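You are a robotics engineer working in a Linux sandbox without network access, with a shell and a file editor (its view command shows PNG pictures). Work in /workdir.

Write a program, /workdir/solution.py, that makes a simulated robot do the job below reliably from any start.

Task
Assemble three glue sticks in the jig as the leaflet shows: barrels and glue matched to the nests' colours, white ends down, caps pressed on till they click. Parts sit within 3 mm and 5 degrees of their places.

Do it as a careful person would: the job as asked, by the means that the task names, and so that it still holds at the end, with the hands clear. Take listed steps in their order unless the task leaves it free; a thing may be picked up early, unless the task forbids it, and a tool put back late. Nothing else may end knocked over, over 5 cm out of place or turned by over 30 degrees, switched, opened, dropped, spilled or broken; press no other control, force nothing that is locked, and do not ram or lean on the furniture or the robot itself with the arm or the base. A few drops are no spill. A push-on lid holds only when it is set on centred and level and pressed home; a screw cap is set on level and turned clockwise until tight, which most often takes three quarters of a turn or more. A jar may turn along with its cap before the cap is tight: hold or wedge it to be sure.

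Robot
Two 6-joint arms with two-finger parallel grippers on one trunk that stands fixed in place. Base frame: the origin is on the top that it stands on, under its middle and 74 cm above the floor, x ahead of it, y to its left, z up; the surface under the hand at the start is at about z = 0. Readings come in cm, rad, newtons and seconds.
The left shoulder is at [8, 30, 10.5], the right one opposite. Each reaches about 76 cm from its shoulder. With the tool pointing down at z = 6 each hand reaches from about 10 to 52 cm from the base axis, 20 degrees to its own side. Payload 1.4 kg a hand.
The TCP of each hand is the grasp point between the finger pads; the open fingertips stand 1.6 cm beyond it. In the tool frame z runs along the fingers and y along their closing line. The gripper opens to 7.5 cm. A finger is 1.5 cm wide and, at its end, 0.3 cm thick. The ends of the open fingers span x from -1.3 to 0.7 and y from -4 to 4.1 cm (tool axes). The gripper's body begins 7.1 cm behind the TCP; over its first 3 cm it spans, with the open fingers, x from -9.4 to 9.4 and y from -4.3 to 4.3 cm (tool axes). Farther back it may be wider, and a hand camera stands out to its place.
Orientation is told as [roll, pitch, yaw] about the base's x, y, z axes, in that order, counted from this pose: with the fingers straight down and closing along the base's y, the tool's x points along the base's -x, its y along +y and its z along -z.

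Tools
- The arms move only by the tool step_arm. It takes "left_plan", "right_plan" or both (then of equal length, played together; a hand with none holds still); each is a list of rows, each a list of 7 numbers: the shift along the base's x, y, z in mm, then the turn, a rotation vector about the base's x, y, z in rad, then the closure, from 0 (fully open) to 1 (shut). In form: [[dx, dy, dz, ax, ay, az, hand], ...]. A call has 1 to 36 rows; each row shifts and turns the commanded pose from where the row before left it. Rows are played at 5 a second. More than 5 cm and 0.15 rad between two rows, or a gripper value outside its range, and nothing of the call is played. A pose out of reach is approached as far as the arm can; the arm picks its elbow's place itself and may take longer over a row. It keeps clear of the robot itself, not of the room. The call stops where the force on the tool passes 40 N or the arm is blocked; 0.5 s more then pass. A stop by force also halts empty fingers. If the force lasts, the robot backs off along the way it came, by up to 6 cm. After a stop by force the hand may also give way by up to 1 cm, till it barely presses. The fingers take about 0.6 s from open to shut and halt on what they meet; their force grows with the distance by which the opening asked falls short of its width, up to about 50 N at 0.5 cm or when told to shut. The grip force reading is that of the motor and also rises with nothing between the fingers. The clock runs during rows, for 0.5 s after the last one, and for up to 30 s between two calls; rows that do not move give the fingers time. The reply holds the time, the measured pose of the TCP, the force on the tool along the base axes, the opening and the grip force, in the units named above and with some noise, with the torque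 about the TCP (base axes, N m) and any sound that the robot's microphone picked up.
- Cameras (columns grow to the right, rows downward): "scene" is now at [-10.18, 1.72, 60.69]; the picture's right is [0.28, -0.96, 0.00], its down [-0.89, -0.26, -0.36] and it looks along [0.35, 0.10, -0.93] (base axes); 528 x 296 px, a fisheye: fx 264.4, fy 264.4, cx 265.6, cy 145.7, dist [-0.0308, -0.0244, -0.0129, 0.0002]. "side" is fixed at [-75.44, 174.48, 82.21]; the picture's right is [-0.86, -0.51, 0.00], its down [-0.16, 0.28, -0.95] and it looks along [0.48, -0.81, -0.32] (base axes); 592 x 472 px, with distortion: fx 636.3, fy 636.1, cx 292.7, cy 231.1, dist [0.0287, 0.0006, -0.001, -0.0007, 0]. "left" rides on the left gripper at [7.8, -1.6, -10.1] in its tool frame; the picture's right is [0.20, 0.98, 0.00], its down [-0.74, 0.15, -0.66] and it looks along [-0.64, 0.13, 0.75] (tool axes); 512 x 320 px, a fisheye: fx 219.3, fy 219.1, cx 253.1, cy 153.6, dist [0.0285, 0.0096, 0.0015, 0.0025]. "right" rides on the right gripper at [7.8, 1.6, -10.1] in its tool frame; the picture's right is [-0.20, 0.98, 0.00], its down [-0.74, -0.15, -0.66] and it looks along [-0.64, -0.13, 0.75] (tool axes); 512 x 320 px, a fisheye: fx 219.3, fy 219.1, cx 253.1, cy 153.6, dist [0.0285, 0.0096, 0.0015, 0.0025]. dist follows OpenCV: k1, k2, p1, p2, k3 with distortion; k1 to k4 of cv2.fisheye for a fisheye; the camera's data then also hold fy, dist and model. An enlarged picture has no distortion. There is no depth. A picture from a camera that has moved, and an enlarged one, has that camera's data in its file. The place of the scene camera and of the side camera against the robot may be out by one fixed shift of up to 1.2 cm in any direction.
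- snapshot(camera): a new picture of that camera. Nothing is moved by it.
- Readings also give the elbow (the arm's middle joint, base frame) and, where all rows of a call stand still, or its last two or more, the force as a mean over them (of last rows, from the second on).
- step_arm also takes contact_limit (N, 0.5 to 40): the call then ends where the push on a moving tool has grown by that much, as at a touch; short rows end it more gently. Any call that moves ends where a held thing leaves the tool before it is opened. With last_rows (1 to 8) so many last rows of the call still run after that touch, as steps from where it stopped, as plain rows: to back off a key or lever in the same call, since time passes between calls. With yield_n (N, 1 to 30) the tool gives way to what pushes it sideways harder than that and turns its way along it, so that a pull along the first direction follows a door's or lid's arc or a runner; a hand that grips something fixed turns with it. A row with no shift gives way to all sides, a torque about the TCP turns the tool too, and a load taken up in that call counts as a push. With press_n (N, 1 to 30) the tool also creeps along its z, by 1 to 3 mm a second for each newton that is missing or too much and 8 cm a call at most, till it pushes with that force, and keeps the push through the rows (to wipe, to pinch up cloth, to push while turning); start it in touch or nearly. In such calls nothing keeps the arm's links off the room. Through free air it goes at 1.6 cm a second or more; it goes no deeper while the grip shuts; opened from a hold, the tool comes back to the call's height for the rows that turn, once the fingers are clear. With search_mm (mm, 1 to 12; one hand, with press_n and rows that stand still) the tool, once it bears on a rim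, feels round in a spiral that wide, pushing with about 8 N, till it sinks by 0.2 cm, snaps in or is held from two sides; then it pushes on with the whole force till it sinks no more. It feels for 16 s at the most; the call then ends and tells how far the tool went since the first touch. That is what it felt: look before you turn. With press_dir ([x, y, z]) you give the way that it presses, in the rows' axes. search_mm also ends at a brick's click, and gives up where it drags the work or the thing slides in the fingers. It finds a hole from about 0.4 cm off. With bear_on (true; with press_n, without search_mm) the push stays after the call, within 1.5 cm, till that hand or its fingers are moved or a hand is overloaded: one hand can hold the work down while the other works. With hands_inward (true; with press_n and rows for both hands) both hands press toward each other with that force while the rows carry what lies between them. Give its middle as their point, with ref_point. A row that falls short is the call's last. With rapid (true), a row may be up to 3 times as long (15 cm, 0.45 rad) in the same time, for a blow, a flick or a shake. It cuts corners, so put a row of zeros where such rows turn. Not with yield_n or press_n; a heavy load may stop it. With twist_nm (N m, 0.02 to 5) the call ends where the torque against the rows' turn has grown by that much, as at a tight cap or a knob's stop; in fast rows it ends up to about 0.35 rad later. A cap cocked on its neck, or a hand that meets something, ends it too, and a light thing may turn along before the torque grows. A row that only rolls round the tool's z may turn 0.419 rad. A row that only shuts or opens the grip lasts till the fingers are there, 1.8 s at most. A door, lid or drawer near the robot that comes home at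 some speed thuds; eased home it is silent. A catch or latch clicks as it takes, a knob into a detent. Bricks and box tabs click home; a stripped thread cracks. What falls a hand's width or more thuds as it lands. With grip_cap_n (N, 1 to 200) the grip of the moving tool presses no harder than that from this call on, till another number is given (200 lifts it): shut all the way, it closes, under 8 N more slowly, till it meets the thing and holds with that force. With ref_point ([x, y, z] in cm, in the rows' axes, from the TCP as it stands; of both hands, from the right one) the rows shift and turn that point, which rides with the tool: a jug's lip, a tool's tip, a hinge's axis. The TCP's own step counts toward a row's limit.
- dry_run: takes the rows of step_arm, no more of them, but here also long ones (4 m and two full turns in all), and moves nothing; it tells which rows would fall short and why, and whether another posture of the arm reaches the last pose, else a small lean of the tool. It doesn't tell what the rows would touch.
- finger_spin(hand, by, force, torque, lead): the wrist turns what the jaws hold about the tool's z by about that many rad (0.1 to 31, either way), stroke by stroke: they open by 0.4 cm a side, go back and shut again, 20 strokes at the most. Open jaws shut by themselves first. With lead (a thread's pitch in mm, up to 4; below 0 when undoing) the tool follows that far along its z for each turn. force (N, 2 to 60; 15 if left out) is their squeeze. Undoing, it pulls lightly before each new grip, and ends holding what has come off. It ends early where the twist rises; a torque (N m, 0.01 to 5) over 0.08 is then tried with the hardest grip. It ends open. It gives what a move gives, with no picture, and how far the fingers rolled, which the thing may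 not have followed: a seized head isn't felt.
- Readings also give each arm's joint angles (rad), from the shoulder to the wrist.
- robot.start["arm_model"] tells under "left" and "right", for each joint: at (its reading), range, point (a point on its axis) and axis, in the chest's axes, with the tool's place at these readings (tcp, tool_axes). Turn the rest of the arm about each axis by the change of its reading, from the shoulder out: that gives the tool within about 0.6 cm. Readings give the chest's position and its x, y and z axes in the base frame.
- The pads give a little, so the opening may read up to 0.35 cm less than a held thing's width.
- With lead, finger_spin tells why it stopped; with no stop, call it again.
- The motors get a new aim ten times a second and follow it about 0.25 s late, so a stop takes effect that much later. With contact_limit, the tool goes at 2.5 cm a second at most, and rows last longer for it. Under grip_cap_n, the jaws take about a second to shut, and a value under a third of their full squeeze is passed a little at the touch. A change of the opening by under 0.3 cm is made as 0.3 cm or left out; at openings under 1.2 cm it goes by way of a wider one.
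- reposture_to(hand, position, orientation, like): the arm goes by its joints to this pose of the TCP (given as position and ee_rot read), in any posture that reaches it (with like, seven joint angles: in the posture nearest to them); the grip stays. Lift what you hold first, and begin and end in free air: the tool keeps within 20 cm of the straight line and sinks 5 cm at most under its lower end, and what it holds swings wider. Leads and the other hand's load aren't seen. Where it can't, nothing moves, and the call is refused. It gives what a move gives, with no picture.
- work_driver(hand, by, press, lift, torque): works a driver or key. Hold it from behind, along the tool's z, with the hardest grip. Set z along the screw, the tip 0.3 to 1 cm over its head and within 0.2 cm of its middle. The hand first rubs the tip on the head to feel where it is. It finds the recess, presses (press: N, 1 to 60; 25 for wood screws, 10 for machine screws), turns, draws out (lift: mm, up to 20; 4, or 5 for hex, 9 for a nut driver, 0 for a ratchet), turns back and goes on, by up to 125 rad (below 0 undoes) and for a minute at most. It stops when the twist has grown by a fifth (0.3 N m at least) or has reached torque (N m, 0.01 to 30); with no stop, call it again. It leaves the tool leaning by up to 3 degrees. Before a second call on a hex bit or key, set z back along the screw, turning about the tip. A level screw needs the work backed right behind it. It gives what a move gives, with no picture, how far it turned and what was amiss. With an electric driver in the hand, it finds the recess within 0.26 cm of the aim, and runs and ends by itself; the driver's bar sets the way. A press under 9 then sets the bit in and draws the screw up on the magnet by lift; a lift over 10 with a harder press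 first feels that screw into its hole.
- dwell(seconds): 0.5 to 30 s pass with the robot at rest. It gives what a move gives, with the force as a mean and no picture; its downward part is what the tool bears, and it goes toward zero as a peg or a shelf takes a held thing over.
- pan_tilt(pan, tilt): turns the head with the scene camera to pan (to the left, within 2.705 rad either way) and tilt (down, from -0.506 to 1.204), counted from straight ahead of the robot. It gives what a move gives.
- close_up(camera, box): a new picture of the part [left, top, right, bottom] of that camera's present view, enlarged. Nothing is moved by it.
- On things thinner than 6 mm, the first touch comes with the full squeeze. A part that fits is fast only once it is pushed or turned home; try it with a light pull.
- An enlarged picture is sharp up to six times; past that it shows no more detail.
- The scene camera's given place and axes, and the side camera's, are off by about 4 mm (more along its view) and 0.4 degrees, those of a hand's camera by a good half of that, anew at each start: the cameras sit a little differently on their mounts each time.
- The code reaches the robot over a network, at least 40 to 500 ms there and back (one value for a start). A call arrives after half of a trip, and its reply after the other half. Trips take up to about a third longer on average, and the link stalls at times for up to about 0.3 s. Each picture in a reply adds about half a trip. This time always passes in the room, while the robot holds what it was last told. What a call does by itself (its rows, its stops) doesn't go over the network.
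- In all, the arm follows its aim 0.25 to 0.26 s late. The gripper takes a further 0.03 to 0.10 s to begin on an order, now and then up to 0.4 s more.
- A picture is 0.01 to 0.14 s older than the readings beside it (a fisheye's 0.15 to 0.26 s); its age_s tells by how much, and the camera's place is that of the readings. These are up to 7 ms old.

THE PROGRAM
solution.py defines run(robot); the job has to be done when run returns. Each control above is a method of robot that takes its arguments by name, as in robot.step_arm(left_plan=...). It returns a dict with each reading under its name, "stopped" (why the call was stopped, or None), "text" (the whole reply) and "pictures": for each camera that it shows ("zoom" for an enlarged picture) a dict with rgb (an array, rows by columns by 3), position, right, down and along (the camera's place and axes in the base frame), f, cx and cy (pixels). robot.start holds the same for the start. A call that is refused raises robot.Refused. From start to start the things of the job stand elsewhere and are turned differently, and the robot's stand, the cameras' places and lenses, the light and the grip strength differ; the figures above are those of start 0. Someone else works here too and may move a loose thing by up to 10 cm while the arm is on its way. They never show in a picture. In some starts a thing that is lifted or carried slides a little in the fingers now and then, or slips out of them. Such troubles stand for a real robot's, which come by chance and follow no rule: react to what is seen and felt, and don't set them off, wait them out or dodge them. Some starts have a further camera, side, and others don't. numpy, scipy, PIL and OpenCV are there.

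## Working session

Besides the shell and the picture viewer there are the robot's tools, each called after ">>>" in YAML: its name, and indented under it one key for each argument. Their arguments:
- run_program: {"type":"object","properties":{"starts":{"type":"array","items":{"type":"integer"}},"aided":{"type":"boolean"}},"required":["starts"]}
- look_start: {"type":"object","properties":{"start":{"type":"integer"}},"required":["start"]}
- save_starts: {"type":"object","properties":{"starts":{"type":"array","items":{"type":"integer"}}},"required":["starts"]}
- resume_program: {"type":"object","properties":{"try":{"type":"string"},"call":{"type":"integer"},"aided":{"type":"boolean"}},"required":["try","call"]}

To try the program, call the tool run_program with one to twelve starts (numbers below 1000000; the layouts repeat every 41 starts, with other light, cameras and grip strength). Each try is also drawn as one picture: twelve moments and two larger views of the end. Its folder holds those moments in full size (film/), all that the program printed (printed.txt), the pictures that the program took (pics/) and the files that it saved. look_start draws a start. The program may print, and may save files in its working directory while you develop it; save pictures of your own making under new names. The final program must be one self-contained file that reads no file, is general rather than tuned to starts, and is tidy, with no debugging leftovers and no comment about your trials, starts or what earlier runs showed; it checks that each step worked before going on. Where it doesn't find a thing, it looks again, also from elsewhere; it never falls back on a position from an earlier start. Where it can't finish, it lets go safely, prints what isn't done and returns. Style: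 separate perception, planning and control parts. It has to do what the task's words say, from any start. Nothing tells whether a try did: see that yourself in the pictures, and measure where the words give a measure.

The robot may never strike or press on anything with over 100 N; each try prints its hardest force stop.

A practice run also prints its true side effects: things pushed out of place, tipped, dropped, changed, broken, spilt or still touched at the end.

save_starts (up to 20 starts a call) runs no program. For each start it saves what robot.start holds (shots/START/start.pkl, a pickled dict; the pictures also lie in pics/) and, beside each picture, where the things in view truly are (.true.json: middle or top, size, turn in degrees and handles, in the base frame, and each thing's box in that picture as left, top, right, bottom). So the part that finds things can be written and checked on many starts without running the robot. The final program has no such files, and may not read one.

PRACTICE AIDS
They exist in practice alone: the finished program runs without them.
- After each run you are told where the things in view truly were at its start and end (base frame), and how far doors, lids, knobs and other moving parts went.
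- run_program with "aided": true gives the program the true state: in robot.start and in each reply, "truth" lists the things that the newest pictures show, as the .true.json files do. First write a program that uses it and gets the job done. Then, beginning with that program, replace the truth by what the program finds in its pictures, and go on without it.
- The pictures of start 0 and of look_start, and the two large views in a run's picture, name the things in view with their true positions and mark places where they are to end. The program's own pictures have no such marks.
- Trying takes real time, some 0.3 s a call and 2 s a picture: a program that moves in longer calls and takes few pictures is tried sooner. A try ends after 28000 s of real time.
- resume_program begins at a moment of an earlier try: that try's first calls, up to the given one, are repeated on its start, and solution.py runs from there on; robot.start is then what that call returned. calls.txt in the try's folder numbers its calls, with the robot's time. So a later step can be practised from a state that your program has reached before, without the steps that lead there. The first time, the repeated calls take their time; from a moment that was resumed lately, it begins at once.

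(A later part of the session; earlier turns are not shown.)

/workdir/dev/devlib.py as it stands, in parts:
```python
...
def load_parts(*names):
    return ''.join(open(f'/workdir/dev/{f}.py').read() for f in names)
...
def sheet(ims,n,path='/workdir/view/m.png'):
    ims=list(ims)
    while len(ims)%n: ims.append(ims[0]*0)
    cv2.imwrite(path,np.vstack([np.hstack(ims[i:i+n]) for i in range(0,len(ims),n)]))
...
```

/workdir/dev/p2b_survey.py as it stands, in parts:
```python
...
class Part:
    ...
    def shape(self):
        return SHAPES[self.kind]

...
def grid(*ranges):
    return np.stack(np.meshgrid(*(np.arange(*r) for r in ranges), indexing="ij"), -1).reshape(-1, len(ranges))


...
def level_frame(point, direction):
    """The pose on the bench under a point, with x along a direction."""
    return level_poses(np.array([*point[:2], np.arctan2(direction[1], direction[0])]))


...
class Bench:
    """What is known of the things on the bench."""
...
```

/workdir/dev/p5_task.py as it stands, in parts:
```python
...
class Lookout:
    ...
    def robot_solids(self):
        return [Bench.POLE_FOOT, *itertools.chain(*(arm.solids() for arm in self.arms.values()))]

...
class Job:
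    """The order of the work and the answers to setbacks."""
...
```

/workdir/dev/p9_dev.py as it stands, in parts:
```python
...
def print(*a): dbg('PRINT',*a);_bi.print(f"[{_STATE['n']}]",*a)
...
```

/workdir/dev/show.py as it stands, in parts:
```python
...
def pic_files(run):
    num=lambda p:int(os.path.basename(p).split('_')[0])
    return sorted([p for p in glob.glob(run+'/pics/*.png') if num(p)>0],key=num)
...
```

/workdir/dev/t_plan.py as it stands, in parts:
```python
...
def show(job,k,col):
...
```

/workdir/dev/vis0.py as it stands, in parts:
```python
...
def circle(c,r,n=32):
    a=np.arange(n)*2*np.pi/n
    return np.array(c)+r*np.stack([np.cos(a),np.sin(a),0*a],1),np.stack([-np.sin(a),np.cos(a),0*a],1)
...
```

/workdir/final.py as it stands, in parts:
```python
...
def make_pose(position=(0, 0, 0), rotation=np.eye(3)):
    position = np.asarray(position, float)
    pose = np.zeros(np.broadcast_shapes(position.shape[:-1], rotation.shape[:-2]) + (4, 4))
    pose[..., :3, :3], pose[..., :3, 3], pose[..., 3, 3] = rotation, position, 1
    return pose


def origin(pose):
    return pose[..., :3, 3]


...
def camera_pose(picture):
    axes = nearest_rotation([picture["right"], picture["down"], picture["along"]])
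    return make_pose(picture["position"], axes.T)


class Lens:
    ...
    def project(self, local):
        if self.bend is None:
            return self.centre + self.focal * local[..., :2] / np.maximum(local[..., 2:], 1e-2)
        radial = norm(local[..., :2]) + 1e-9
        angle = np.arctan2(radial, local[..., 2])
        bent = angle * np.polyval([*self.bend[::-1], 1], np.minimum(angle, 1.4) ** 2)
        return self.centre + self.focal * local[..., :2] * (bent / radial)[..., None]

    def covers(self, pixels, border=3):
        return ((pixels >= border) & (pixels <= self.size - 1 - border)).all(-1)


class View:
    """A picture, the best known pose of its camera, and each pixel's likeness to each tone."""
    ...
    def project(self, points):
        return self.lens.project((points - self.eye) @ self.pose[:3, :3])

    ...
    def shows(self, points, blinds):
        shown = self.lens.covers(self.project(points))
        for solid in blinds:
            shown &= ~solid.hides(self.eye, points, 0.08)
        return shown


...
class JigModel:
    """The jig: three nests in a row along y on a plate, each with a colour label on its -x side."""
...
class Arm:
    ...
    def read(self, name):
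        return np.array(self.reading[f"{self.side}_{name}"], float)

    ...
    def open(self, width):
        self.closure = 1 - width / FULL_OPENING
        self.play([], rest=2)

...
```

```bash
cd /workdir; cat dev/p9_dev.py; ls dev runs | head -150
```

```text
# ---------------- development wrapper (not part of the final program) ----------------
import pickle as _pk, builtins as _bi, traceback as _tb, sys as _sys
np.set_printoptions(precision=2,suppress=True,linewidth=220)
_out=open('out.txt','w');_LOG=dict(calls=[],fits=[]);_STATE=dict(n=0,t=0.0,truth=None,pic=None)
def dbg(*a): _bi.print(f"[{_STATE['n']:4d} {_STATE['t']:5.0f}]",*a,file=_out,flush=True)
def print(*a): dbg('PRINT',*a);_bi.print(f"[{_STATE['n']}]",*a)
_STD=('clock','left_','right_','chest','head pan')
class _Rec:
    def __init__(s,robot): s._r=robot;s.start=robot.start;s.Refused=robot.Refused
    def __getattr__(s,name):
        f=getattr(s._r,name)
        def call(**kw):
            drop=name=='step_arm' and _STATE.pop('drop',None)
            if drop:
                key=[k for k in kw if k.endswith('_plan')][0];rows=kw[key];k=int(len(rows)*_RNG.uniform(0.15,0.95))
                kw[key]=[row[:6]+[0.25 if i>=k else row[6]] for i,row in enumerate(rows[:k+3])];dbg('DROP',drop,'at row',k,'of',len(rows))
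            r=f(**kw)
            if drop: r=dict(r,stopped='dropped on purpose')
            _STATE['n']+=1;_STATE['t']=r.get('clock',_STATE['t'])
            if r.get('truth'): _STATE['truth']=r['truth']
            pics={k:{a:b for a,b in v.items() if a!='rgb'} for k,v in r.get('pictures',{}).items()}
            if pics: _STATE['k']=_STATE.get('k',-1)+1;_STATE['pic']=(_STATE['n'],_STATE['k'],list(pics.values())[0])
            _LOG['calls'].append((_STATE['n'],name,kw,{k:v for k,v in r.items() if k not in('pictures','arm_model')},pics))
            ex=[l for l in r['text'].split('\n') if not l.startswith(_STD) and 'joints allow' not in l and l.strip()]
            if ex and not pics: dbg('   >>',name,' | '.join(ex)[:400])
            return r
        return call
_View_init=View.__init__
def _vi(s,picture,pose,gains): _View_init(s,picture,pose,gains);s.pic=_STATE['pic'];s.gains=gains;s.truth=_STATE['truth']
View.__init__=_vi
_RM_init=RoundModel.__init__
def _ri(s,kind,colour): _RM_init(s,kind,colour);s.key=(kind,colour)
RoundModel.__init__=_ri
def _true_part(truth,kind,colour,near):
    c=[t for t in truth or [] if t['name'].endswith(kind.split()[-1]) and (colour is None or t['name'].startswith(colour))]
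    return min(c,key=lambda t:norm(np.array(t['centre'])-near)) if c else None
_locate=locate
def locate(view,model,guess,blinds=(),thorough=True):
    S=_locate(view,model,guess,blinds,thorough);key=getattr(model,'key',None) or ('jig',model.colours);who=_sys._getframe(1).f_code.co_name
    _LOG['fits'].append(dict(who=who,pic=view.pic,pose=view.pose,gains=view.gains,key=key,guess=(guess.pose,guess.pivot,guess.spread),
        blinds=[(b.normals.astype('f4'),b.offsets.astype('f4')) for b in blinds_near(view,model,guess,blinds)],result=vars(S),truth=view.truth,t=_STATE['t']))
    tw=twist_between(guess.pose,S.pose);extra=''
    if key[0]=='jig' and who=='find_jig': _STATE['J']=S.pose
    if key[0]!='jig':
        c=origin(S.pose)+model.shape.length/2*axis_of(S.pose);t=_true_part(view.truth,*key,c)
        extra=f' centre {c} tilt {np.degrees(angle_between(axis_of(S.pose),UP)):.1f}'
        if t: extra+=f" true {t['centre']} {t['tilt']}"
    if who!='examine' or S.merit>0.95: dbg(f"  {'ok ' if S.sure else 'NO '}{who} {key[0]} {key[1] if key[0]!='jig' else ''} like {S.likeness:.2f} sup {S.support:.2f} n {S.count} d {tw[:3]} {np.degrees(norm(tw[3:])):.1f}deg{extra}")
    return S
def _trace(cls,name,show=lambda s,a,r:''):
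    f=getattr(cls,name)
    def g(s,*a,**k):
        try: r=f(s,*a,**k)
        except Setback as e: dbg(f'{name} raised',e);raise
        dbg(name,show(s,a,r));return r
    setattr(cls,name,g)
_trace(Lookout,'find_jig',lambda s,a,r:(r,s.bench and origin(s.bench.jig),s.bench and round(s.bench.jig[1,0],4),s.bench and s.bench.jig_model.colours,s.head.camera.gains,origin(s.head.error)))
_trace(Lookout,'survey',lambda s,a,r:(f'leaflet {None if s.bench.leaflet is None else np.r_[origin(s.bench.leaflet)[:2],np.degrees(s.bench.leaflet[1,0])]} spots {len(s.staging)} '+'; '.join(f'{p} {p.centre.round(1)}' for p in s.bench.loose)))
_trace(Hand,'calibrate',lambda s,a,r:(np.degrees(s.arm.calibration.values[:6]),s.arm.camera.gains))
_trace(Hand,'take',lambda s,a,r:f'{s.arm.side} {a[0]} cost {a[1].cost:.1f} w {s.arm.width} gamma {np.degrees(angle_between(-axis_of(s.in_tool),UP)):.0f} in_tool {origin(s.in_tool)}')
_trace(Hand,'line_up',lambda s,a,r:f'off {origin(s.held().pose)-s.mouth(a[0])} tilt {np.degrees(angle_between(axis_of(s.held().pose),UP)):.1f} shift {s.shift} in_tool {origin(s.in_tool)}')
_trace(Hand,'lower',lambda s,a,r:f'{s.part.kind} {"set down" if a[0][2]<1.5 else "insert"} short {r:.2f} off {origin(s.held().pose)-a[0]} F {s.arm.read("force")}')
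_trace(Hand,'rock',lambda s,a,r:f'foot {origin(s.held().pose)}')
_trace(Hand,'press',lambda s,a,r:f'{r} foot {origin(s.held().pose)-s.shift} Fmax {max(c[3][s.arm.side+"_force"][2] for c in _LOG["calls"][-18:] if c[1]=="step_arm")} F {s.arm.read("force")}')
_trace(Hand,'set_down',lambda s,a,r:f'{origin(a[0])} {axis_of(a[0])}')
_trace(Bench,'place',lambda s,a,r:f'{a[0]} {a[1]}')
_trace(Job,'check_seat',lambda s,a,r:f'{a[0]} {a[1]}')
_trace(Job,'choose_transfer',lambda s,a,r:f'{r[0]} {r[0].centre} {r[1].side} cost {r[1].cost:.1f} stage {None if r[1].stage is None else (origin(r[1].stage),axis_of(r[1].stage),r[1].tip)}')
_trace(Job,'inspect',lambda s,a,r:f'{a[0].centre} axis {axis_of(a[0].pose)}')
_ceo=cap_end_is_open
def cap_end_is_open(view,face,blinds):
    r=_ceo(view,face,blinds)
    if r is not False: dbg('    end open?',r,origin(face),f'cos {abs(unit(view.eye-origin(face))@axis_of(face)):.2f}')
    return r
_settle=Arm.settle
def _st(s,target,point,*a,**k):
    n=_STATE['n'];_settle(s,target,point,*a,**k);dbg('    settle',_STATE['n']-n,'calls, off mm',10*(carry(s.pose,[point])-carry(target,[point]))[0],f'{np.degrees(norm(s.miss(target)[3:])):.1f}deg')
Arm.settle=_st
_travel=Hand.travel
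def _tv(s,joints):
    if s.part and DROPS.get(s.part.kind) and _sys._getframe(2).f_code.co_name=='put_in':
        mark=(s.part.kind,len(s.bench.placed))
        if mark not in _STATE: _STATE[mark]=1;DROPS[s.part.kind]-=1;_STATE['drop']=str(s.part)
    try: _travel(s,joints)
    finally: _STATE.pop('drop',None)
Hand.travel=_tv
_run=run
def run(robot):
    global _RNG;_RNG=np.random.default_rng(int(abs(sum(robot.start['left_position']))*1e4))
    _LOG['start']={k:v for k,v in robot.start.items() if k!='pictures'};_LOG['start']['pictures']={k:{a:(b if a!='rgb' else np.zeros(np.shape(b)[:2]+(0,))) for a,b in v.items()} for k,v in robot.start['pictures'].items()}
    try: _run(_Rec(robot))
    except Exception:
        dbg(_tb.format_exc());_bi.print(_tb.format_exc()[-900:])
    finally: _pk.dump(_LOG,open('log.pkl','wb'))
dev:
build.sh
calls.py
devlib.py
ds.py
e1.py
e2.py
e3.py
e4.py
e5.py
exp_base.py
jigfit.py
kin0.py
mont.py
moved.py
multi.py
p1_base.py
p2_see.py
p2b_survey.py
p3_plan.py
p4_ctrl.py
p5_task.py
p9_dev.py
seg.sh
show.py
slides.py
sub.py
sum.py
t_acc.py
t_bar.py
t_conf.py
t_crop.py
t_dark.py
t_dark2.py
t_fall.py
t_jig.py
t_lag.py
t_mouth.py
t_neg.py
t_open.py
t_plan.py
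t_press.py
t_press2.py
t_prof.py
t_refit.py
t_rough.py
t_round.py
t_shape.py
t_survey.py
t_zoom.py
track.py
vis0.py

runs:
002_start1
005_start0
006_start0
007_start0
007_start13
007_start17
008_start17
009_start17
010_start17
011_start17
012_start0
012_start1
012_start12
012_start19
012_start2
012_start29
012_start3
012_start33
012_start34
012_start39
012_start4
012_start5
013_start0
013_start17
014_start1
014_start2
015_start24
015_start34
015_start5
015_start9
016_start12
016_start20
016_start29
016_start31
016_start39
016_start8
017_start10
017_start20
017_start23
017_start3
021_start10
021_start23
021_start3
022_start100
022_start101
022_start103
022_start104
022_start107
022_start108
022_start109
022_start110
022_start112
022_start114
023_start123
023_start124
023_start125
023_start127
023_start129
023_start130
023_start134
023_start136
```

View /workdir/view/m.png

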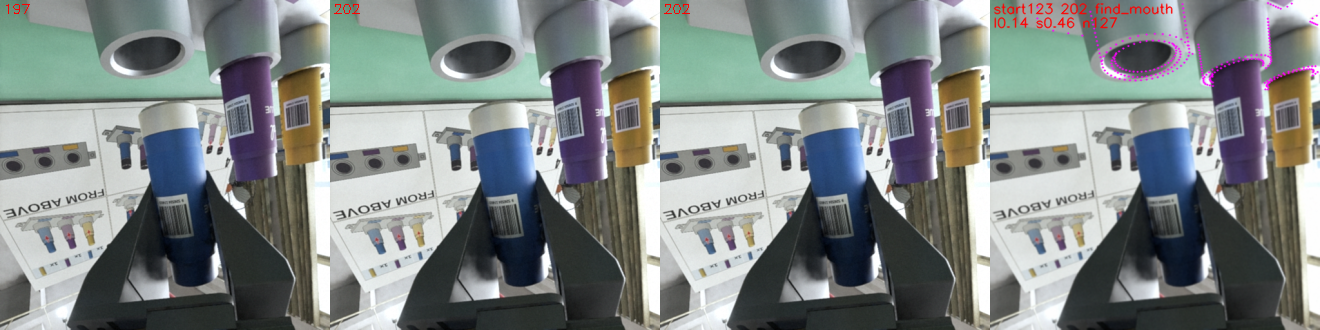

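```bash
cd /workdir; cat dev/seg.sh; W=230 dev/seg.sh 023_start123 150 260 'settle\|examine' | head -90
```

```text
#!/bin/bash
# seg.sh RUN a b [exclude-regex]
awk -v a=$2 -v b=$3 '{n=substr($0,2,4)+0; if (n>=a&&n<=b) print}' /workdir/runs/$1/out.txt | grep -v "ok examine \|NO examine \|${4:-zzzz}" | cut -c1-${W:-165}
[ 151   238] lower barrel insert short 0.05 off [0.11 0.   0.05] F [-0.5 -0.8  0.3]
[ 154   240]   ok seen_in_seat barrel yellow like 0.84 sup 0.92 n 120 d [-0.12  0.02 -0.04] 0.4deg centre [27.96  7.62  6.19] tilt 0.4 true [28.0, 7.5, 6.4] 0
[ 155   244] place barrel yellow
[ 156   244] survey leaflet [45.3   1.8   3.82] spots 30 yellow core [ 18.8 -24.8   4.8]; purple core [ 18.  -30.8   4.6]; blue core [ 19.7 -18.9   4.7]; cap [ 37.8 -28.6   1.7]; cap [ 34.7 -33.7   1.8]; cap [ 31.7 -38.9   1.7]; b
[ 156   244] choose_transfer blue barrel [39.53 14.67  1.76] left cost 2.4 stage (array([ 15.85, -12.94,   1.65]), array([0., 1., 0.]), 0)
[ 159   274]   ok sight barrel blue like 0.94 sup 0.84 n 233 d [ 0.14 -0.06 -0.24] 0.3deg centre [39.7  14.6   1.52] tilt 90.0 true [39.8, 14.5, 1.7] 90
[ 161   276]   ok sight barrel blue like 0.94 sup 0.83 n 230 d [ 0.04 -0.01  0.03] 0.0deg centre [39.74 14.59  1.55] tilt 90.0 true [39.8, 14.5, 1.7] 90
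[ 167   284]   ok measure_grip barrel blue like 0.87 sup 0.84 n 163 d [0.14 0.1  0.22] 0.5deg centre [39.63 14.72  6.3 ] tilt 90.0 true [39.7, 14.5, 6.4] 90
[ 167   284] take left blue barrel cost 2.4 w 3.16 gamma 65 in_tool [-4.45  0.1   2.41]
[ 169   290]   ok measure_grip barrel blue like 0.76 sup 0.82 n 160 d [-0.1  -0.07 -0.13] 0.0deg centre [15.9  -7.76  7.2 ] tilt 90.1 true [16.2, -8.2, 7.2] 90
[ 175   296] lower barrel set down short 1.21 off [-0.01 -0.    1.21] F [-0.7  0.7 -0.6]
[ 177   298] set_down [ 15.85 -12.94   1.65] [0. 1. 0.]
[ 179   304] survey leaflet [45.3   1.8   3.82] spots 25 yellow core [ 18.8 -24.8   4.8]; purple core [ 18.  -30.8   4.6]; blue core [ 19.7 -18.9   4.7]; cap [ 37.8 -28.6   1.7]; cap [ 34.7 -33.7   1.8]; cap [ 31.7 -38.9   1.7]; b
[ 179   304] choose_transfer blue barrel [15.85 -7.74  1.65] right cost 2.8 stage None
[ 182   312]   ok sight barrel blue like 0.97 sup 0.88 n 175 d [ 0.19 -0.31  0.08] 0.3deg centre [16.06 -8.05  1.71] tilt 90.2 true [16.5, -8.2, 1.7] 90
[ 185   313]   ok sight barrel blue like 0.97 sup 0.85 n 170 d [ 0.08 -0.09 -0.01] 0.3deg centre [16.17 -8.13  1.71] tilt 90.0 true [16.5, -8.2, 1.7] 90
[ 191   322]   ok measure_grip barrel blue like 0.87 sup 0.75 n 109 d [0.16 0.06 0.15] 0.6deg centre [16.27 -8.04  6.68] tilt 71.4 true [16.6, -8.1, 6.6] 72
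[ 191   322] take right blue barrel cost 2.8 w 3.16 gamma 60 in_tool [ 4.24 -0.16  2.84]
[ 193   327]   ok measure_grip barrel blue like 0.80 sup 0.73 n 106 d [0.06 0.08 0.14] 0.3deg centre [27.79 -7.17 12.96] tilt 0.3 true [28.2, -6.8, 13.5] 1
[ 194   327]   ok measure_grip barrel blue like 0.82 sup 0.74 n 122 d [-0.02 -0.01 -0.  ] 0.3deg centre [27.8  -7.17 12.96] tilt 0.3 true [28.2, -6.8, 13.5] 1
[ 194   327]   NO find_mouth jig  like 0.14 sup 0.46 n 98 d [ 0.16 -0.08 -0.88] 0.2deg
[ 196   330]   ok measure_grip barrel blue like 0.81 sup 0.72 n 118 d [-0.02 -0.02 -0.01] 0.1deg centre [27.86 -7.31 10.89] tilt 0.4 true [28.4, -6.8, 11.5] 1
[ 196   330]   NO find_mouth jig  like 0.13 sup 0.44 n 121 d [-0.03 -0.26 -1.04] 0.3deg
[ 197   330]   ok measure_grip barrel blue like 0.81 sup 0.74 n 121 d [-0.01 -0.01  0.  ] 0.0deg centre [27.85 -7.31 10.89] tilt 0.4 true [28.4, -6.9, 11.5] 1
[ 197   330]   NO find_mouth jig  like 0.13 sup 0.47 n 128 d [-0.09 -0.34 -1.01] 0.4deg
[ 202   336]   ok measure_grip barrel blue like 0.80 sup 0.74 n 121 d [0.01 0.05 0.  ] 0.2deg centre [27.9  -7.26 10.72] tilt 0.4 true [28.4, -6.8, 11.3] 1
[ 202   336]   NO find_mouth jig  like 0.14 sup 0.46 n 127 d [ 0.08 -0.04 -1.08] 0.4deg
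[ 203   338] line_up raised the place for the blue barrel is not seen
[ 203   338] PRINT Setback: the place for the blue barrel is not seen
[ 206   344]   ok measure_grip barrel blue like 0.87 sup 0.80 n 104 d [ 0.   -0.15  0.09] 0.3deg centre [16.26 -8.    7.11] tilt 70.0 true [16.7, -8.1, 7.1] 70
[ 212   350] lower barrel set down short 1.27 off [0.04 0.05 1.27] F [1.4 3.  0.1]
[ 214   353] set_down [ 16.12 -13.33   1.72] [ 0.01  1.   -0.  ]
[ 214   353] check_seat barrel blue
[ 216   359] survey leaflet [45.3   1.8   3.82] spots 25 yellow core [ 18.8 -24.8   4.8]; purple core [ 18.  -30.8   4.6]; blue core [ 19.7 -18.9   4.7]; cap [ 37.8 -28.6   1.7]; cap [ 34.7 -33.7   1.8]; cap [ 31.7 -38.9   1.7]; b
[ 216   359] choose_transfer blue barrel [16.17 -8.13  1.71] right cost 4.0 stage None
[ 219   366]   ok sight barrel blue like 0.94 sup 0.83 n 167 d [-0.37  0.1  -0.06] 0.2deg centre [15.8  -8.04  1.67] tilt 89.9 true [16.3, -8.1, 1.7] 90
[ 221   368]   ok sight barrel blue like 0.94 sup 0.89 n 177 d [-0.02  0.07  0.02] 0.1deg centre [15.78 -7.97  1.7 ] tilt 89.8 true [16.3, -8.1, 1.7] 90
[ 227   376]   ok measure_grip barrel blue like 0.86 sup 0.79 n 105 d [ 0.15 -0.15  0.2 ] 0.3deg centre [15.95 -7.96  6.9 ] tilt 79.9 true [16.3, -8.1, 6.8] 80
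[ 227   376] take right blue barrel cost 4.0 w 3.16 gamma 65 in_tool [ 3.97 -0.16  2.17]
[ 229   381]   ok measure_grip barrel blue like 0.75 sup 0.69 n 93 d [0.18 0.03 0.14] 0.1deg centre [27.84 -7.39 13.12] tilt 0.4 true [28.2, -6.8, 13.6] 1
[ 230   381]   ok measure_grip barrel blue like 0.77 sup 0.66 n 107 d [-0.01  0.02  0.01] 0.1deg centre [27.85 -7.37 13.13] tilt 0.4 true [28.3, -6.8, 13.6] 1
[ 230   381]   NO find_mouth jig  like 0.14 sup 0.30 n 41 d [-0.1  -0.09 -0.52] 0.1deg
[ 239   390]   ok measure_grip barrel blue like 0.78 sup 0.70 n 112 d [0.01 0.01 0.  ] 0.2deg centre [27.82 -7.26 10.75] tilt 0.7 true [28.3, -6.6, 11.3] 0
[ 239   390]   NO find_mouth jig  like 0.14 sup 0.35 n 84 d [ 0.09 -0.23 -0.47] 0.2deg
[ 244   395]   ok measure_grip barrel blue like 0.78 sup 0.73 n 111 d [-0.01  0.02 -0.02] 0.3deg centre [27.84 -7.13 10.74] tilt 1.0 true [28.4, -6.6, 11.3] 0
[ 244   395]   NO find_mouth jig  like 0.23 sup 0.45 n 107 d [ 0.2  -0.4  -0.71] 0.4deg
[ 253   403]   ok measure_grip barrel blue like 0.78 sup 0.73 n 107 d [-0.02  0.    0.01] 0.1deg centre [27.85 -7.24 10.77] tilt 0.7 true [28.3, -6.6, 11.3] 0
[ 253   403]   NO find_mouth jig  like 0.24 sup 0.40 n 99 d [ 0.33 -0.55 -0.69] 0.1deg
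[ 258   408] line_up raised the place for the blue barrel is not seen
[ 258   408] PRINT Setback: the place for the blue barrel is not seen
```

```bash
cd /workdir; cat dev/devlib.py; cat dev/multi.py; cat dev/t_refit.py; grep -l "NO find_mouth" runs/02*/out.txt; grep -c "NO find_mouth" runs/02*/out.txt
```

```text
import pickle,json,glob,time,sys,os
def load_parts(*names):
    return ''.join(open(f'/workdir/dev/{f}.py').read() for f in names)
def overlay(view,items,blinds=(),size=None,text=''):
    im=np.ascontiguousarray(np.clip(view.image,0,255).astype(np.uint8)[:,:,::-1])
    for model,pose,col in items:
        e=model.edges(pose,view.eye);vis=e.facing&view.shows(e.points,blinds)
        for p in view.project(e.points)[vis]: cv2.circle(im,(int(p[0]*16),int(p[1]*16)),16,col,-1,cv2.LINE_AA,4)
    if size:
        s=size/max(im.shape[:2]);im=cv2.resize(im,None,fx=s,fy=s,interpolation=cv2.INTER_AREA)
        out=np.zeros((size,size,3),np.uint8);out[:im.shape[0],:im.shape[1]]=im[:size,:size];im=out
    for k,t in enumerate(text.split('\n')): cv2.putText(im,t,(3,13+14*k),0,0.45,(0,0,255),1,cv2.LINE_AA)
    return im
def sheet(ims,n,path='/workdir/view/m.png'):
    ims=list(ims)
    while len(ims)%n: ims.append(ims[0]*0)
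    cv2.imwrite(path,np.vstack([np.hstack(ims[i:i+n]) for i in range(0,len(ims),n)]))
def truth(i):
    T={}
    for f in glob.glob(f'/workdir/shots/{i%41}/pics/*.true.json'):
        for t in json.load(open(f))['things']: T[(t['name'],tuple(t['centre']))]=t
    return list(T.values())
# python3 dev/multi.py size cols run:n[:who][,n] ...   (R=1 refits)
exec(open('/workdir/dev/show.py').read().split("if __name__")[0])
size,cols=int(sys.argv[1]),int(sys.argv[2]);ims=[]
for a in sys.argv[3:]:
    g,ns,*who=a.split(':');run,L=load_run(g+'*' if '_' not in g else g)
    ex=[r for r in glob.glob('/workdir/runs/'+g)]
    if ex: run=ex[0];L=pickle.load(open(run+'/log.pkl','rb'))
    for n in map(int,ns.split(',')):
        fs=[f for f in L['fits'] if f['pic'][0]==n and (not who or f['who'].startswith(who[0]))]
        if not fs:
            ks=[c[0] for c in L['calls'] if c[4]];k=min(range(len(ks)),key=lambda k:abs(ks[k]-n));im=cv2.imread(pic_files(run)[k]);s=size/max(im.shape[:2]);im=cv2.resize(im,None,fx=s,fy=s,interpolation=cv2.INTER_AREA);o=np.zeros((size,size,3),'u1');o[:im.shape[0],:im.shape[1]]=im[:size,:size];cv2.putText(o,str(ks[k]),(3,13),0,0.45,(0,0,255));ims.append(o);continue
        f=max(fs,key=lambda f:Sighting(**f['result']).merit) if fs[0]['who']=='find' else fs[0]
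        v,m,gg,bl=rebuild(run,f);S=locate(v,m,gg,bl) if os.environ.get('R') else Sighting(**f['result'])
        ims.append(overlay(v,[(m,S.pose,(0,0,255) if S.sure else (255,0,255))],bl,size,f"{g[4:]} {n} {f['who']}\nl{S.likeness:.2f} s{S.support:.2f} n{S.count}"))
sheet(ims,min(cols,len(ims)))
# refits all logged hand-camera fits of some runs and lists those that change
exec(open('/workdir/dev/show.py').read().split("if __name__")[0])
import collections
stat=collections.defaultdict(list)
for g in sys.argv[1:]:
  for run in sorted(glob.glob('/workdir/runs/'+g+'*')):
    L=pickle.load(open(run+'/log.pkl','rb'))
    for f in L['fits']:
        if f['who'] in('find','calibrate','find_jig'): continue
        O=Sighting(**f['result'])
        if O.support>0.8 and f['pic'][0]%4: continue
        v,m,gg,bl=rebuild(run,f);t=time.time();S=locate(v,m,gg,bl);t=time.time()-t
        d=norm(origin(S.pose)-origin(O.pose));stat[f['who'],f['key'][0]].append((O.support,S.support,t))
        if S.sure!=O.sure or (S.sure and d>0.12) or (not S.sure and S.support>0.4): print(run[-11:],f['pic'][0],f['who'],f['key'][0],f'{O.sure:d}{S.sure:d} sup {O.support:.2f}->{S.support:.2f} like {S.likeness:.2f} moved {d:.2f} sig {norm(S.sigmas):.1f}')
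for k,v in stat.items(): v=np.array(v);print(k,len(v),v.mean(0))
runs/021_start3/out.txt
runs/023_start123/out.txt
runs/023_start124/out.txt
runs/023_start127/out.txt
runs/023_start129/out.txt
runs/023_start136/out.txt
runs/021_start10/out.txt:0
runs/021_start23/out.txt:0
runs/021_start3/out.txt:1
runs/022_start100/out.txt:0
runs/022_start101/out.txt:0
runs/022_start103/out.txt:0
runs/022_start104/out.txt:0
runs/022_start107/out.txt:0
runs/022_start108/out.txt:0
runs/022_start109/out.txt:0
runs/022_start110/out.txt:0
runs/022_start112/out.txt:0
runs/022_start114/out.txt:0
runs/023_start123/out.txt:8
runs/023_start124/out.txt:4
runs/023_start125/out.txt:0
runs/023_start127/out.txt:1
runs/023_start129/out.txt:1
runs/023_start130/out.txt:0
runs/023_start134/out.txt:0
runs/023_start136/out.txt:2
```

```bash
cd /workdir; cat dev/show.py; grep -H "NO find_mouth" runs/021_start3/out.txt runs/023_start12[479]/out.txt runs/023_start136/out.txt | cut -c1-170; python3 dev/multi.py 330 4 023_start124:93:find_mouth $(grep -H "NO find_mouth" runs/021_start3/out.txt runs/023_start12[79]/out.txt runs/023_start136/out.txt | sed -E 's/runs\/([^/]*)\/out.txt:\[ *([0-9]+).*/\1:\2:find_mouth/') 023_start123:230,253:find_mouth
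```

```text
# python3 dev/show.py RUNGLOB [filter-expr] [size] [cols] [refit]
exec(open('/workdir/dev/devlib.py').read());exec(load_parts('p1_base','p2_see','p2b_survey','p3_plan'))
np.set_printoptions(precision=2,suppress=True,linewidth=200)
_S=Sighting
def Sighting(*a,**k):
    if k: k.pop('surprise',0);k.setdefault('sigmas',np.zeros(1))
    return _S(*a,**k)
def load_run(g):
    run=sorted(glob.glob('/workdir/runs/'+g+'*'))[-1];return run,pickle.load(open(run+'/log.pkl','rb'))
def pic_files(run):
    num=lambda p:int(os.path.basename(p).split('_')[0])
    return sorted([p for p in glob.glob(run+'/pics/*.png') if num(p)>0],key=num)
def rebuild(run,f):
    n,k,meta=f['pic'];pic=dict(meta,rgb=cv2.imread(pic_files(run)[k])[:,:,::-1].copy())
    v=View(pic,f['pose'],f['gains']);m=JigModel(f['key'][1]) if f['key'][0]=='jig' else RoundModel(*f['key'])
    g=Guess(f['guess'][0],[],[],f['guess'][1]);g.spread=f['guess'][2];bl=[]
    for nn,oo in f['blinds']:
        b=Solid.__new__(Solid);b.normals,b.offsets=nn,oo;bl.append(b)
    return v,m,g,bl
if __name__=='__main__':
    run,L=load_run(sys.argv[1]);flt=sys.argv[2] if len(sys.argv)>2 else 'True';size=int(sys.argv[3]) if len(sys.argv)>3 else 320;cols=int(sys.argv[4]) if len(sys.argv)>4 else 1600//size
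    ims=[]
    for f in L['fits']:
        S=Sighting(**f['result']);n=f['pic'][0];who=f['who'];kind,colour=f['key'];sure=S.sure
        if not eval(flt): continue
        v,m,g,bl=rebuild(run,f)
        if len(sys.argv)>5: S=locate(v,m,g,bl)
        ims.append(overlay(v,[(m,S.pose,(0,0,255) if S.sure else (255,0,255))],bl,size,f"{n} {who} {kind}\nl{S.likeness:.2f} s{S.support:.2f} n{S.count}"))
    print(len(ims));sheet(ims[:30],min(cols,len(ims)))
runs/021_start3/out.txt:[ 634   913]   NO find_mouth filled barrel yellow like 0.52 sup 0.49 n 64 d [-0.05  0.02  0.01] 0.1deg centre [28.44 26.94  6.57] tilt 0.1 true [2
runs/023_start124/out.txt:[  75   166]   NO find_mouth jig  like 0.00 sup 0.50 n 2 d [ 0.02  0.07 -0.08] 0.0deg
runs/023_start124/out.txt:[  82   176]   NO find_mouth jig  like 0.00 sup 0.37 n 38 d [-0.28 -0.09 -0.52] 0.0deg
runs/023_start124/out.txt:[  87   182]   NO find_mouth jig  like 0.00 sup 0.47 n 36 d [-0.31  0.26 -0.65] 0.1deg
runs/023_start124/out.txt:[  92   189]   NO find_mouth jig  like 0.00 sup 0.40 n 38 d [-0.3   0.01 -0.57] 0.1deg
runs/023_start127/out.txt:[ 430   740]   NO find_mouth barrel blue like 0.00 sup 0.75 n 15 d [-0.11 -0.04 -0.25] 0.0deg centre [ 28.33 -27.45   6.15] tilt 0.0 true [28.0,
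runs/023_start129/out.txt:[ 162   282]   NO find_mouth jig  like 0.00 sup 0.89 n 24 d [-0.33  0.13  0.12] 0.2deg
runs/023_start136/out.txt:[  97   177]   NO find_mouth jig  like 0.03 sup 0.65 n 223 d [ 0.08 -0.    0.07] 0.4deg
runs/023_start136/out.txt:[ 194   301]   NO find_mouth jig  like 0.00 sup 1.00 n 11 d [-0.19  0.23 -0.17] 0.0deg
```

View /workdir/view/m.png

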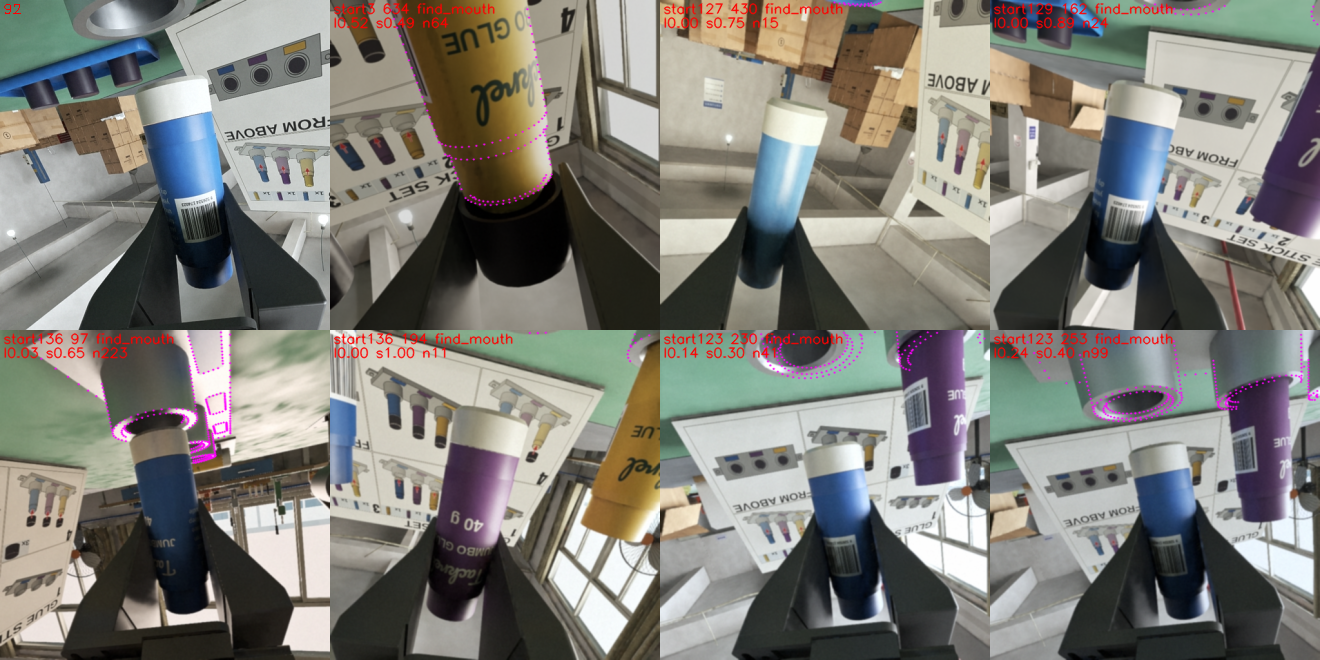

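```bash
cd /workdir; cat dev/t_survey.py | head -60; cat dev/t_plan.py; W=260 dev/seg.sh 023_start129 0 2000 'settle\|examine\|measure\|sight\|mouth\|lower\|line_up' | tail -32 | cut -c1-260
```

```text
exec(open('/workdir/dev/ds.py').read())
exec(load_parts('p4_ctrl'))
class R: pass
def robot_blinds(D):
    r=R();r.start=dict(D['start'],pictures=D['cams']);out=[Bench.POLE_FOOT]
    for s in('left','right'):
        a=Arm(r,s);a.reading=D['read'][s];out+=a.solids()
    return out
class Cam:
    def __init__(s,V,raw): s.V=V;s.raw=raw;s.n=0
    def whole(s): return s.V[0]
    def close_up(s,pose,pts,m):
        s.n+=1;p=np.array(pts[0]);z=[v for v in s.V[1:] if v.lens.covers(v.project(p),90)]
        if z: return min(z,key=lambda v:norm(v.project(p)-264))
        # upsample the raw picture into a pinhole view
        v=s.V[0];f=1100.;loc=carry(inverse(v.pose),[p])[0];c=264-f*loc[:2]/loc[2];g=np.stack(np.meshgrid(np.arange(528),np.arange(528)),-1)
        px=v.lens.project(np.concatenate([(g-c)/f,np.ones((528,528,1))],-1));im=cv2.remap(np.asarray(s.raw['rgb']),px.astype('f4'),None,cv2.INTER_CUBIC)
        return View(dict(rgb=im,f=f,cx=c[0],cy=c[1]),v.pose,s.gains)
_loc=locate;LOG=[]
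def locate(v,m,g,b=(),e=5):
    S=_loc(v,m,g,b,e);LOG.append((m,S));return S
for i in map(int,sys.argv[1:]):
    D=ds(i);P=prep(i);parts=true_parts(D['truth']);yj=[p for p in parts if str(p)=='blue barrel'][0].centre[1]-29
    off=origin(P['jig'])-[28,yj,0];bench=Bench(P['jig'],P['colours']);LOG.clear()
    V=[View(p,P['err']@camera_pose(p),P['gains']) for p in D['pics']];bl=robot_blinds(D);cam=Cam(V,D['pics'][0]);cam.gains=P['gains']
    lf,sc=find_fixture(V[0],LeafletModel(),grid((26, 58, 1.2), (-46, 46, 1.5), (-0.6, 0.65, 0.075)),bl+bench.nest_solids);bench.leaflet=lf
    t=time.time();sv=Survey(cam,bench,bl);sv.update();row=[]
    for p in bench.loose:
        d=min(norm(q.centre+off-p.centre) for q in parts if str(p)==str(q));S=[S for m,S in LOG if S.pose is p.pose][0]
        nearby = make_pose(grid((-0.3, 0.4, 0.3), (-0.3, 0.4, 0.3), (0, 1))) @ p.pose
        row.append(f'{str(p)[0]}{p.kind[:2]}{"U" if p.upright else "L"} d{d:.1f} m{S.merit:.2f} r{likeness(V[0],p.model,nearby,sv.blinds(p)).max():.2f}')
    wrong=[]
    for m,S in LOG:
        c=origin(S.pose)+m.shape.length/2*axis_of(S.pose);up=abs(axis_of(S.pose)[2])>.9
        if S.sure and not any(q.shape is m.shape and norm(q.centre+off-c)<1.2 and q.upright==up for q in parts): wrong.append(f'{m.shape.length}{"U" if up else "L"}:{S.merit:.2f}')
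    print(i,f'leaflet {sc:.2f} {time.time()-t:.0f}s zooms {cam.n} fits {len(LOG)} missing',bench.missing(),'wrong',*wrong);print('    ',' | '.join(row),flush=True)
exec(open('/workdir/dev/devlib.py').read());exec(load_parts('p1_base','p2_see','p2b_survey','p3_plan','p4_ctrl','p5_task'))
np.set_printoptions(precision=1,suppress=True,linewidth=200)
class R: pass
def world(i):
    r=R();r.start=s=pickle.load(open(f'/workdir/shots/{i}/start.pkl','rb'));T=truth(i);job=Job(r)
    yj=[t for t in T if t['name']=='blue stick barrel'][0]['centre'][1]-29
    bench=job.lookout.bench=Bench(make_pose([28,yj,0]),JigModel(('yellow','purple','blue')),[a.chain.points[0] for a in job.arms.values()])
    lf=[t for t in T if t['name']=='leaflet'];lf=lf[0] if lf else dict(centre=[50,yj,0],yaw=-90)
    yaw=np.radians(lf['yaw']+90);bench.leaflet=make_pose(np.array([*lf['centre'][:2],0])-9.65*heading(yaw),turn(yaw*UP))
    for t in T:
        k=t['name'].split()[-1];c=np.array(t['centre'])
        if k in SHAPES:
            ax=EX if k=='barrel' else UP
            bench.add(Part(k,t['name'].split()[0] if k!='cap' else None,axial_pose(c-SHAPES[k].length/2*ax,ax)))
    L,Rr=job.arms.values();job.hands={'left':Hand(L,Rr,bench),'right':Hand(Rr,L,bench)}
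    for a in job.arms.values():
        j=np.array(s[a.side+'_joint angles'],float);j[a.chain.used]=a.posture(Arm.REARED);a.reading=dict(s,**{a.side+'_joint angles':j})
    spots=carry(bench.jig,grid((-16,13,4),(-36,45,4),(0,1)));rack=Solid.box(bench.jig,(-5,6),(18,40),(0,1))
    d=np.min([o.distance(spots+.2*UP) for o in [rack]+bench.obstacles()+[a.body.mount for a in job.arms.values()]],0);job.lookout.staging=spots[d>6.5]
    return job,bench,yj
def show(job,k,col):
    t=time.time()
    try: p,tr=job.choose_transfer(k,col,0);st=tr.stage
    except Setback: return None,' NONE'
    ip=inverse(p.pose)@tr.grasp;g=np.degrees(angle_between(axis_of(ip),-UP));o=f' {tr.side[0]}{tr.cost:3.1f},h{ip[2,3]:.0f},{g:2.0f}'
    if st is not None:
        bench=job.bench;bench.remove(p);q=p.moved_to(st);bench.loose.append(q);others=[x for x in bench.loose if x.kind=='cap' and x is not q and k=='cap']
        for x in others: bench.remove(x)
        p,o2=show(job,k,col);o+=f'R({tr.tip})'+o2[1:];bench.loose+=others
    return p,o
if __name__=='__main__':
  for i in map(int,sys.argv[1:]):
    job,bench,yj=world(i);out=f'{i:2d} yj{yj:4.0f}';t0=time.time()
    for k in KINDS:
        for col in ('yellow','purple','blue'):
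            if not bench.loose_for(k,col): out+=' unseen';bench.place(k,col);continue
            p,o=show(job,k,col);out+=o
            bench.remove(p or bench.loose_for(k,col)[0]);bench.place(k,col)
        out+=' |'
    print(out,round(time.time()-t0),flush=True)
[ 473   796] survey leaflet [46.39 18.53  0.  ] spots 51 cap [ 44.7 -12.4   1.7]; cap [ 45.3 -24.4   1.7]; cap [ 44.9 -18.4   1.7]
[ 477   802] survey leaflet [46.39 18.53  0.  ] spots 51 cap [ 44.7 -12.4   1.7]; cap [ 45.3 -24.4   1.7]; cap [ 44.9 -18.4   1.7]
[ 480   813] choose_transfer raised no core is found for the yellow stick
[ 480   813] PRINT Setback: no core is found for the yellow stick
[ 486   816]   NO seen_in_seat core yellow like 0.54 sup 0.46 n 23 d [ 0.01 -0.05 -0.03] 0.2deg centre [27.74 17.69  7.77] tilt 0.2 true [8.6, 18.4, 1.2] 90
[ 486   816] check_seat core yellow
[ 489   816] survey leaflet [46.39 18.53  0.  ] spots 49 cap [ 44.7 -12.4   1.7]; cap [ 45.3 -24.4   1.7]; cap [ 44.9 -18.4   1.7]
[ 494   827] survey leaflet [46.39 18.53  0.  ] spots 49 cap [ 44.7 -12.4   1.7]; cap [ 45.3 -24.4   1.7]; cap [ 44.9 -18.4   1.7]
[ 498   831] survey leaflet [46.39 18.53  0.  ] spots 49 cap [ 44.7 -12.4   1.7]; cap [ 45.3 -24.4   1.7]; cap [ 44.9 -18.4   1.7]
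[ 501   842] choose_transfer raised no core is found for the yellow stick
[ 501   842] PRINT Setback: no core is found for the yellow stick
[ 510   849]   NO seen_in_seat core yellow like 0.47 sup 0.52 n 26 d [ 0.02 -0.07 -0.04] 0.3deg centre [27.77 17.66  7.76] tilt 0.3 true [8.6, 18.4, 1.2] 90
[ 510   849] check_seat core yellow
[ 513   849] survey leaflet [46.39 18.53  0.  ] spots 49 cap [ 44.7 -12.4   1.7]; cap [ 45.3 -24.4   1.7]; cap [ 44.9 -18.4   1.7]
[ 518   860] survey leaflet [46.39 18.53  0.  ] spots 49 cap [ 44.7 -12.4   1.7]; cap [ 45.3 -24.4   1.7]; cap [ 44.9 -18.4   1.7]
[ 522   864] survey leaflet [46.39 18.53  0.  ] spots 49 cap [ 44.7 -12.4   1.7]; cap [ 45.3 -24.4   1.7]; cap [ 44.9 -18.4   1.7]
[ 525   875] choose_transfer cap [ 44.71 -12.36   1.69] right cost 0.9 stage None
[ 536   892] take right cap cost 0.9 w 3.47 gamma 16 in_tool [ 0.7  -0.07  2.03]
[ 603   948]    >> step_arm heard: snap
[ 605   951] press True foot [27.2   3.02  9.97] Fmax 28.7 F [1.8 0.4 1.6]
[ 608   954]   ok seen_in_seat cap None like 0.69 sup 0.88 n 63 d [-0.07  0.18 -0.2 ] 0.8deg centre [27.73  2.95 11.31] tilt 0.8 true [28.0, 2.5, 11.5] 0
[ 609   958] place cap blue
[ 612   958] survey leaflet [46.39 18.53  0.  ] spots 50 cap [ 45.3 -24.4   1.7]; cap [ 44.9 -18.4   1.7]
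[ 617   969] survey leaflet [46.39 18.53  0.  ] spots 50 cap [ 45.3 -24.4   1.7]; cap [ 44.9 -18.4   1.7]
[ 621   974] survey leaflet [46.39 18.53  0.  ] spots 50 cap [ 45.3 -24.4   1.7]; cap [ 44.9 -18.4   1.7]
[ 624   984] choose_transfer cap [ 44.91 -18.36   1.72] right cost 2.3 stage None
[ 636  1002] take right cap cost 2.3 w 3.47 gamma 20 in_tool [ 0.85 -0.14  1.82]
[ 666  1029]    >> step_arm heard: snap
[ 668  1032] press True foot [27.28 10.41 10.13] Fmax 10.2 F [-0.2 -3.3 -2.2]
[ 671  1034]   ok seen_in_seat cap None like -0.17 sup 0.83 n 52 d [-0.11  0.12 -0.13] 0.1deg centre [27.85 10.61 11.39] tilt 0.1 true [28.0, 10.0, 11.5] 0
[ 672  1039] place cap purple
[ 677  1043] PRINT Not done: the core of the yellow stick, the cap of the yellow stick.
```

```bash
cd /workdir; cat > dev/replay.py <<'EOF'
# rebuilds the head's view of a logged survey: survey_at(run, n) -> job, view
exec(open('/workdir/dev/show.py').read().split("if __name__")[0]);exec(load_parts('p4_ctrl','p5_task'))
import re
class R: pass
def survey_at(g,n):
    run='/workdir/runs/'+g;L=pickle.load(open(run+'/log.pkl','rb'));r=R();r.start=L['start']
    for p in r.start['pictures'].values(): p['rgb']=np.full(p['rgb'].shape[:2]+(3,),128,'u1')
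    job=Job(r);pics=[c for c in L['calls'] if c[4]];files=pic_files(run)
    k=max(k for k,c in enumerate(pics) if c[0]<=n and c[1]=='snapshot' and 'scene' in c[4]);c=pics[k]
    fj=[f for f in L['fits'] if f['who']=='find_jig'][-1];sp=fj['result']['pose'];jig=level_frame(origin(sp),sp[:3,0]);err=make_pose(origin(jig)-origin(sp))
    gains=[f for f in L['fits'] if f['who'] in('examine','find')][-1]['gains']
    mk=lambda k:View(dict(list(pics[k][4].values())[0],rgb=cv2.imread(files[k])[:,:,::-1].copy()),err@camera_pose(list(pics[k][4].values())[0]),gains)
    for a in job.arms.values():
        a.reading=[x for x in L['calls'] if x[0]<=c[0] and a.side+'_joint angles' in x[3]][-1][3]
    job.lookout.bench=Bench(jig,JigModel(fj['key'][1]),[a.chain.points[0] for a in job.arms.values()])
    zooms=[]
    for j in range(k+1,len(pics)):
        if pics[j][1]!='close_up' or pics[j][2]['camera']!='scene': break
        zooms.append(mk(j))
    return job,mk(k),zooms,c,cv2.imread(files[k])[:,:,::-1].copy()
def mask(view,solids,z=1.2):
    im=np.ascontiguousarray(np.clip(view.image,0,255).astype(np.uint8)[:,:,::-1]);s=1056/im.shape[1];im=cv2.resize(im,None,fx=s,fy=s,interpolation=cv2.INTER_CUBIC)
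    P=np.c_[grid((-8,64,1.),(-76,76,1.))];P=np.c_[P,np.full(len(P),z)];cov=view.lens.covers(view.project(P));hid=cov&~view.shows(P,solids)
    for p in (view.project(P[hid])+.5)*s: cv2.circle(im,(int(p[0]),int(p[1])),1,(0,0,255),-1)
    return im
if __name__=='__main__':
    ims=[]
    for a in sys.argv[1:]:
        g,n=a.split(':');job,v,z,c,raw=survey_at(g,int(n));print(c[0],c[3].get('head pan, tilt'));ims.append(mask(v,job.lookout.robot_solids()))
    sheet(ims,1)
EOF
python3 dev/replay.py 023_start129:489 023_start129:498; W=200 dev/seg.sh 023_start123 0 2000 'settle\|examine\|measure\|sight\|mouth\|lower\|line_up' | tail -12
```

```text
487 None
496 None
[ 661   946]   ok seen_in_seat cap None like 0.75 sup 0.76 n 65 d [ 0.14 -0.01 -0.21] 0.9deg centre [27.88 -7.42 11.26] tilt 0.9 true [28.0, -7.5, 11.5] 0
[ 662   950] place cap blue
[ 664   950] survey leaflet [45.3   1.8   3.82] spots 29 cap [ 46.6 -31.    2. ]; cap [ 38.  -27.9   1.7]
[ 669   958] survey leaflet [45.3   1.8   3.82] spots 29 cap [ 46.6 -31.    2. ]; cap [ 38.  -27.9   1.7]
[ 672   962] survey leaflet [45.3   1.8   3.82] spots 29 cap [ 46.6 -31.    2. ]; cap [ 38.  -27.9   1.7]
[ 675   970] choose_transfer cap [ 38.04 -27.89   1.7 ] right cost 1.8 stage None
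[ 686   986] take right cap cost 1.8 w 3.4 gamma 15 in_tool [ 0.8  -0.02  1.97]
[ 711  1011]    >> step_arm heard: snap
[ 713  1014] press True foot [27.71  7.64  9.89] Fmax 17.1 F [2.4 2.3 2.5]
[ 716  1017]   ok seen_in_seat cap None like 0.58 sup 0.72 n 51 d [ 0.03  0.18 -0.14] 0.4deg centre [28.28  8.03 11.59] tilt 0.4 true [28.0, 7.4, 11.5] 0
[ 717  1022] place cap yellow
[ 720  1024] PRINT Not done: the core of the purple stick, the cap of the purple stick.
```

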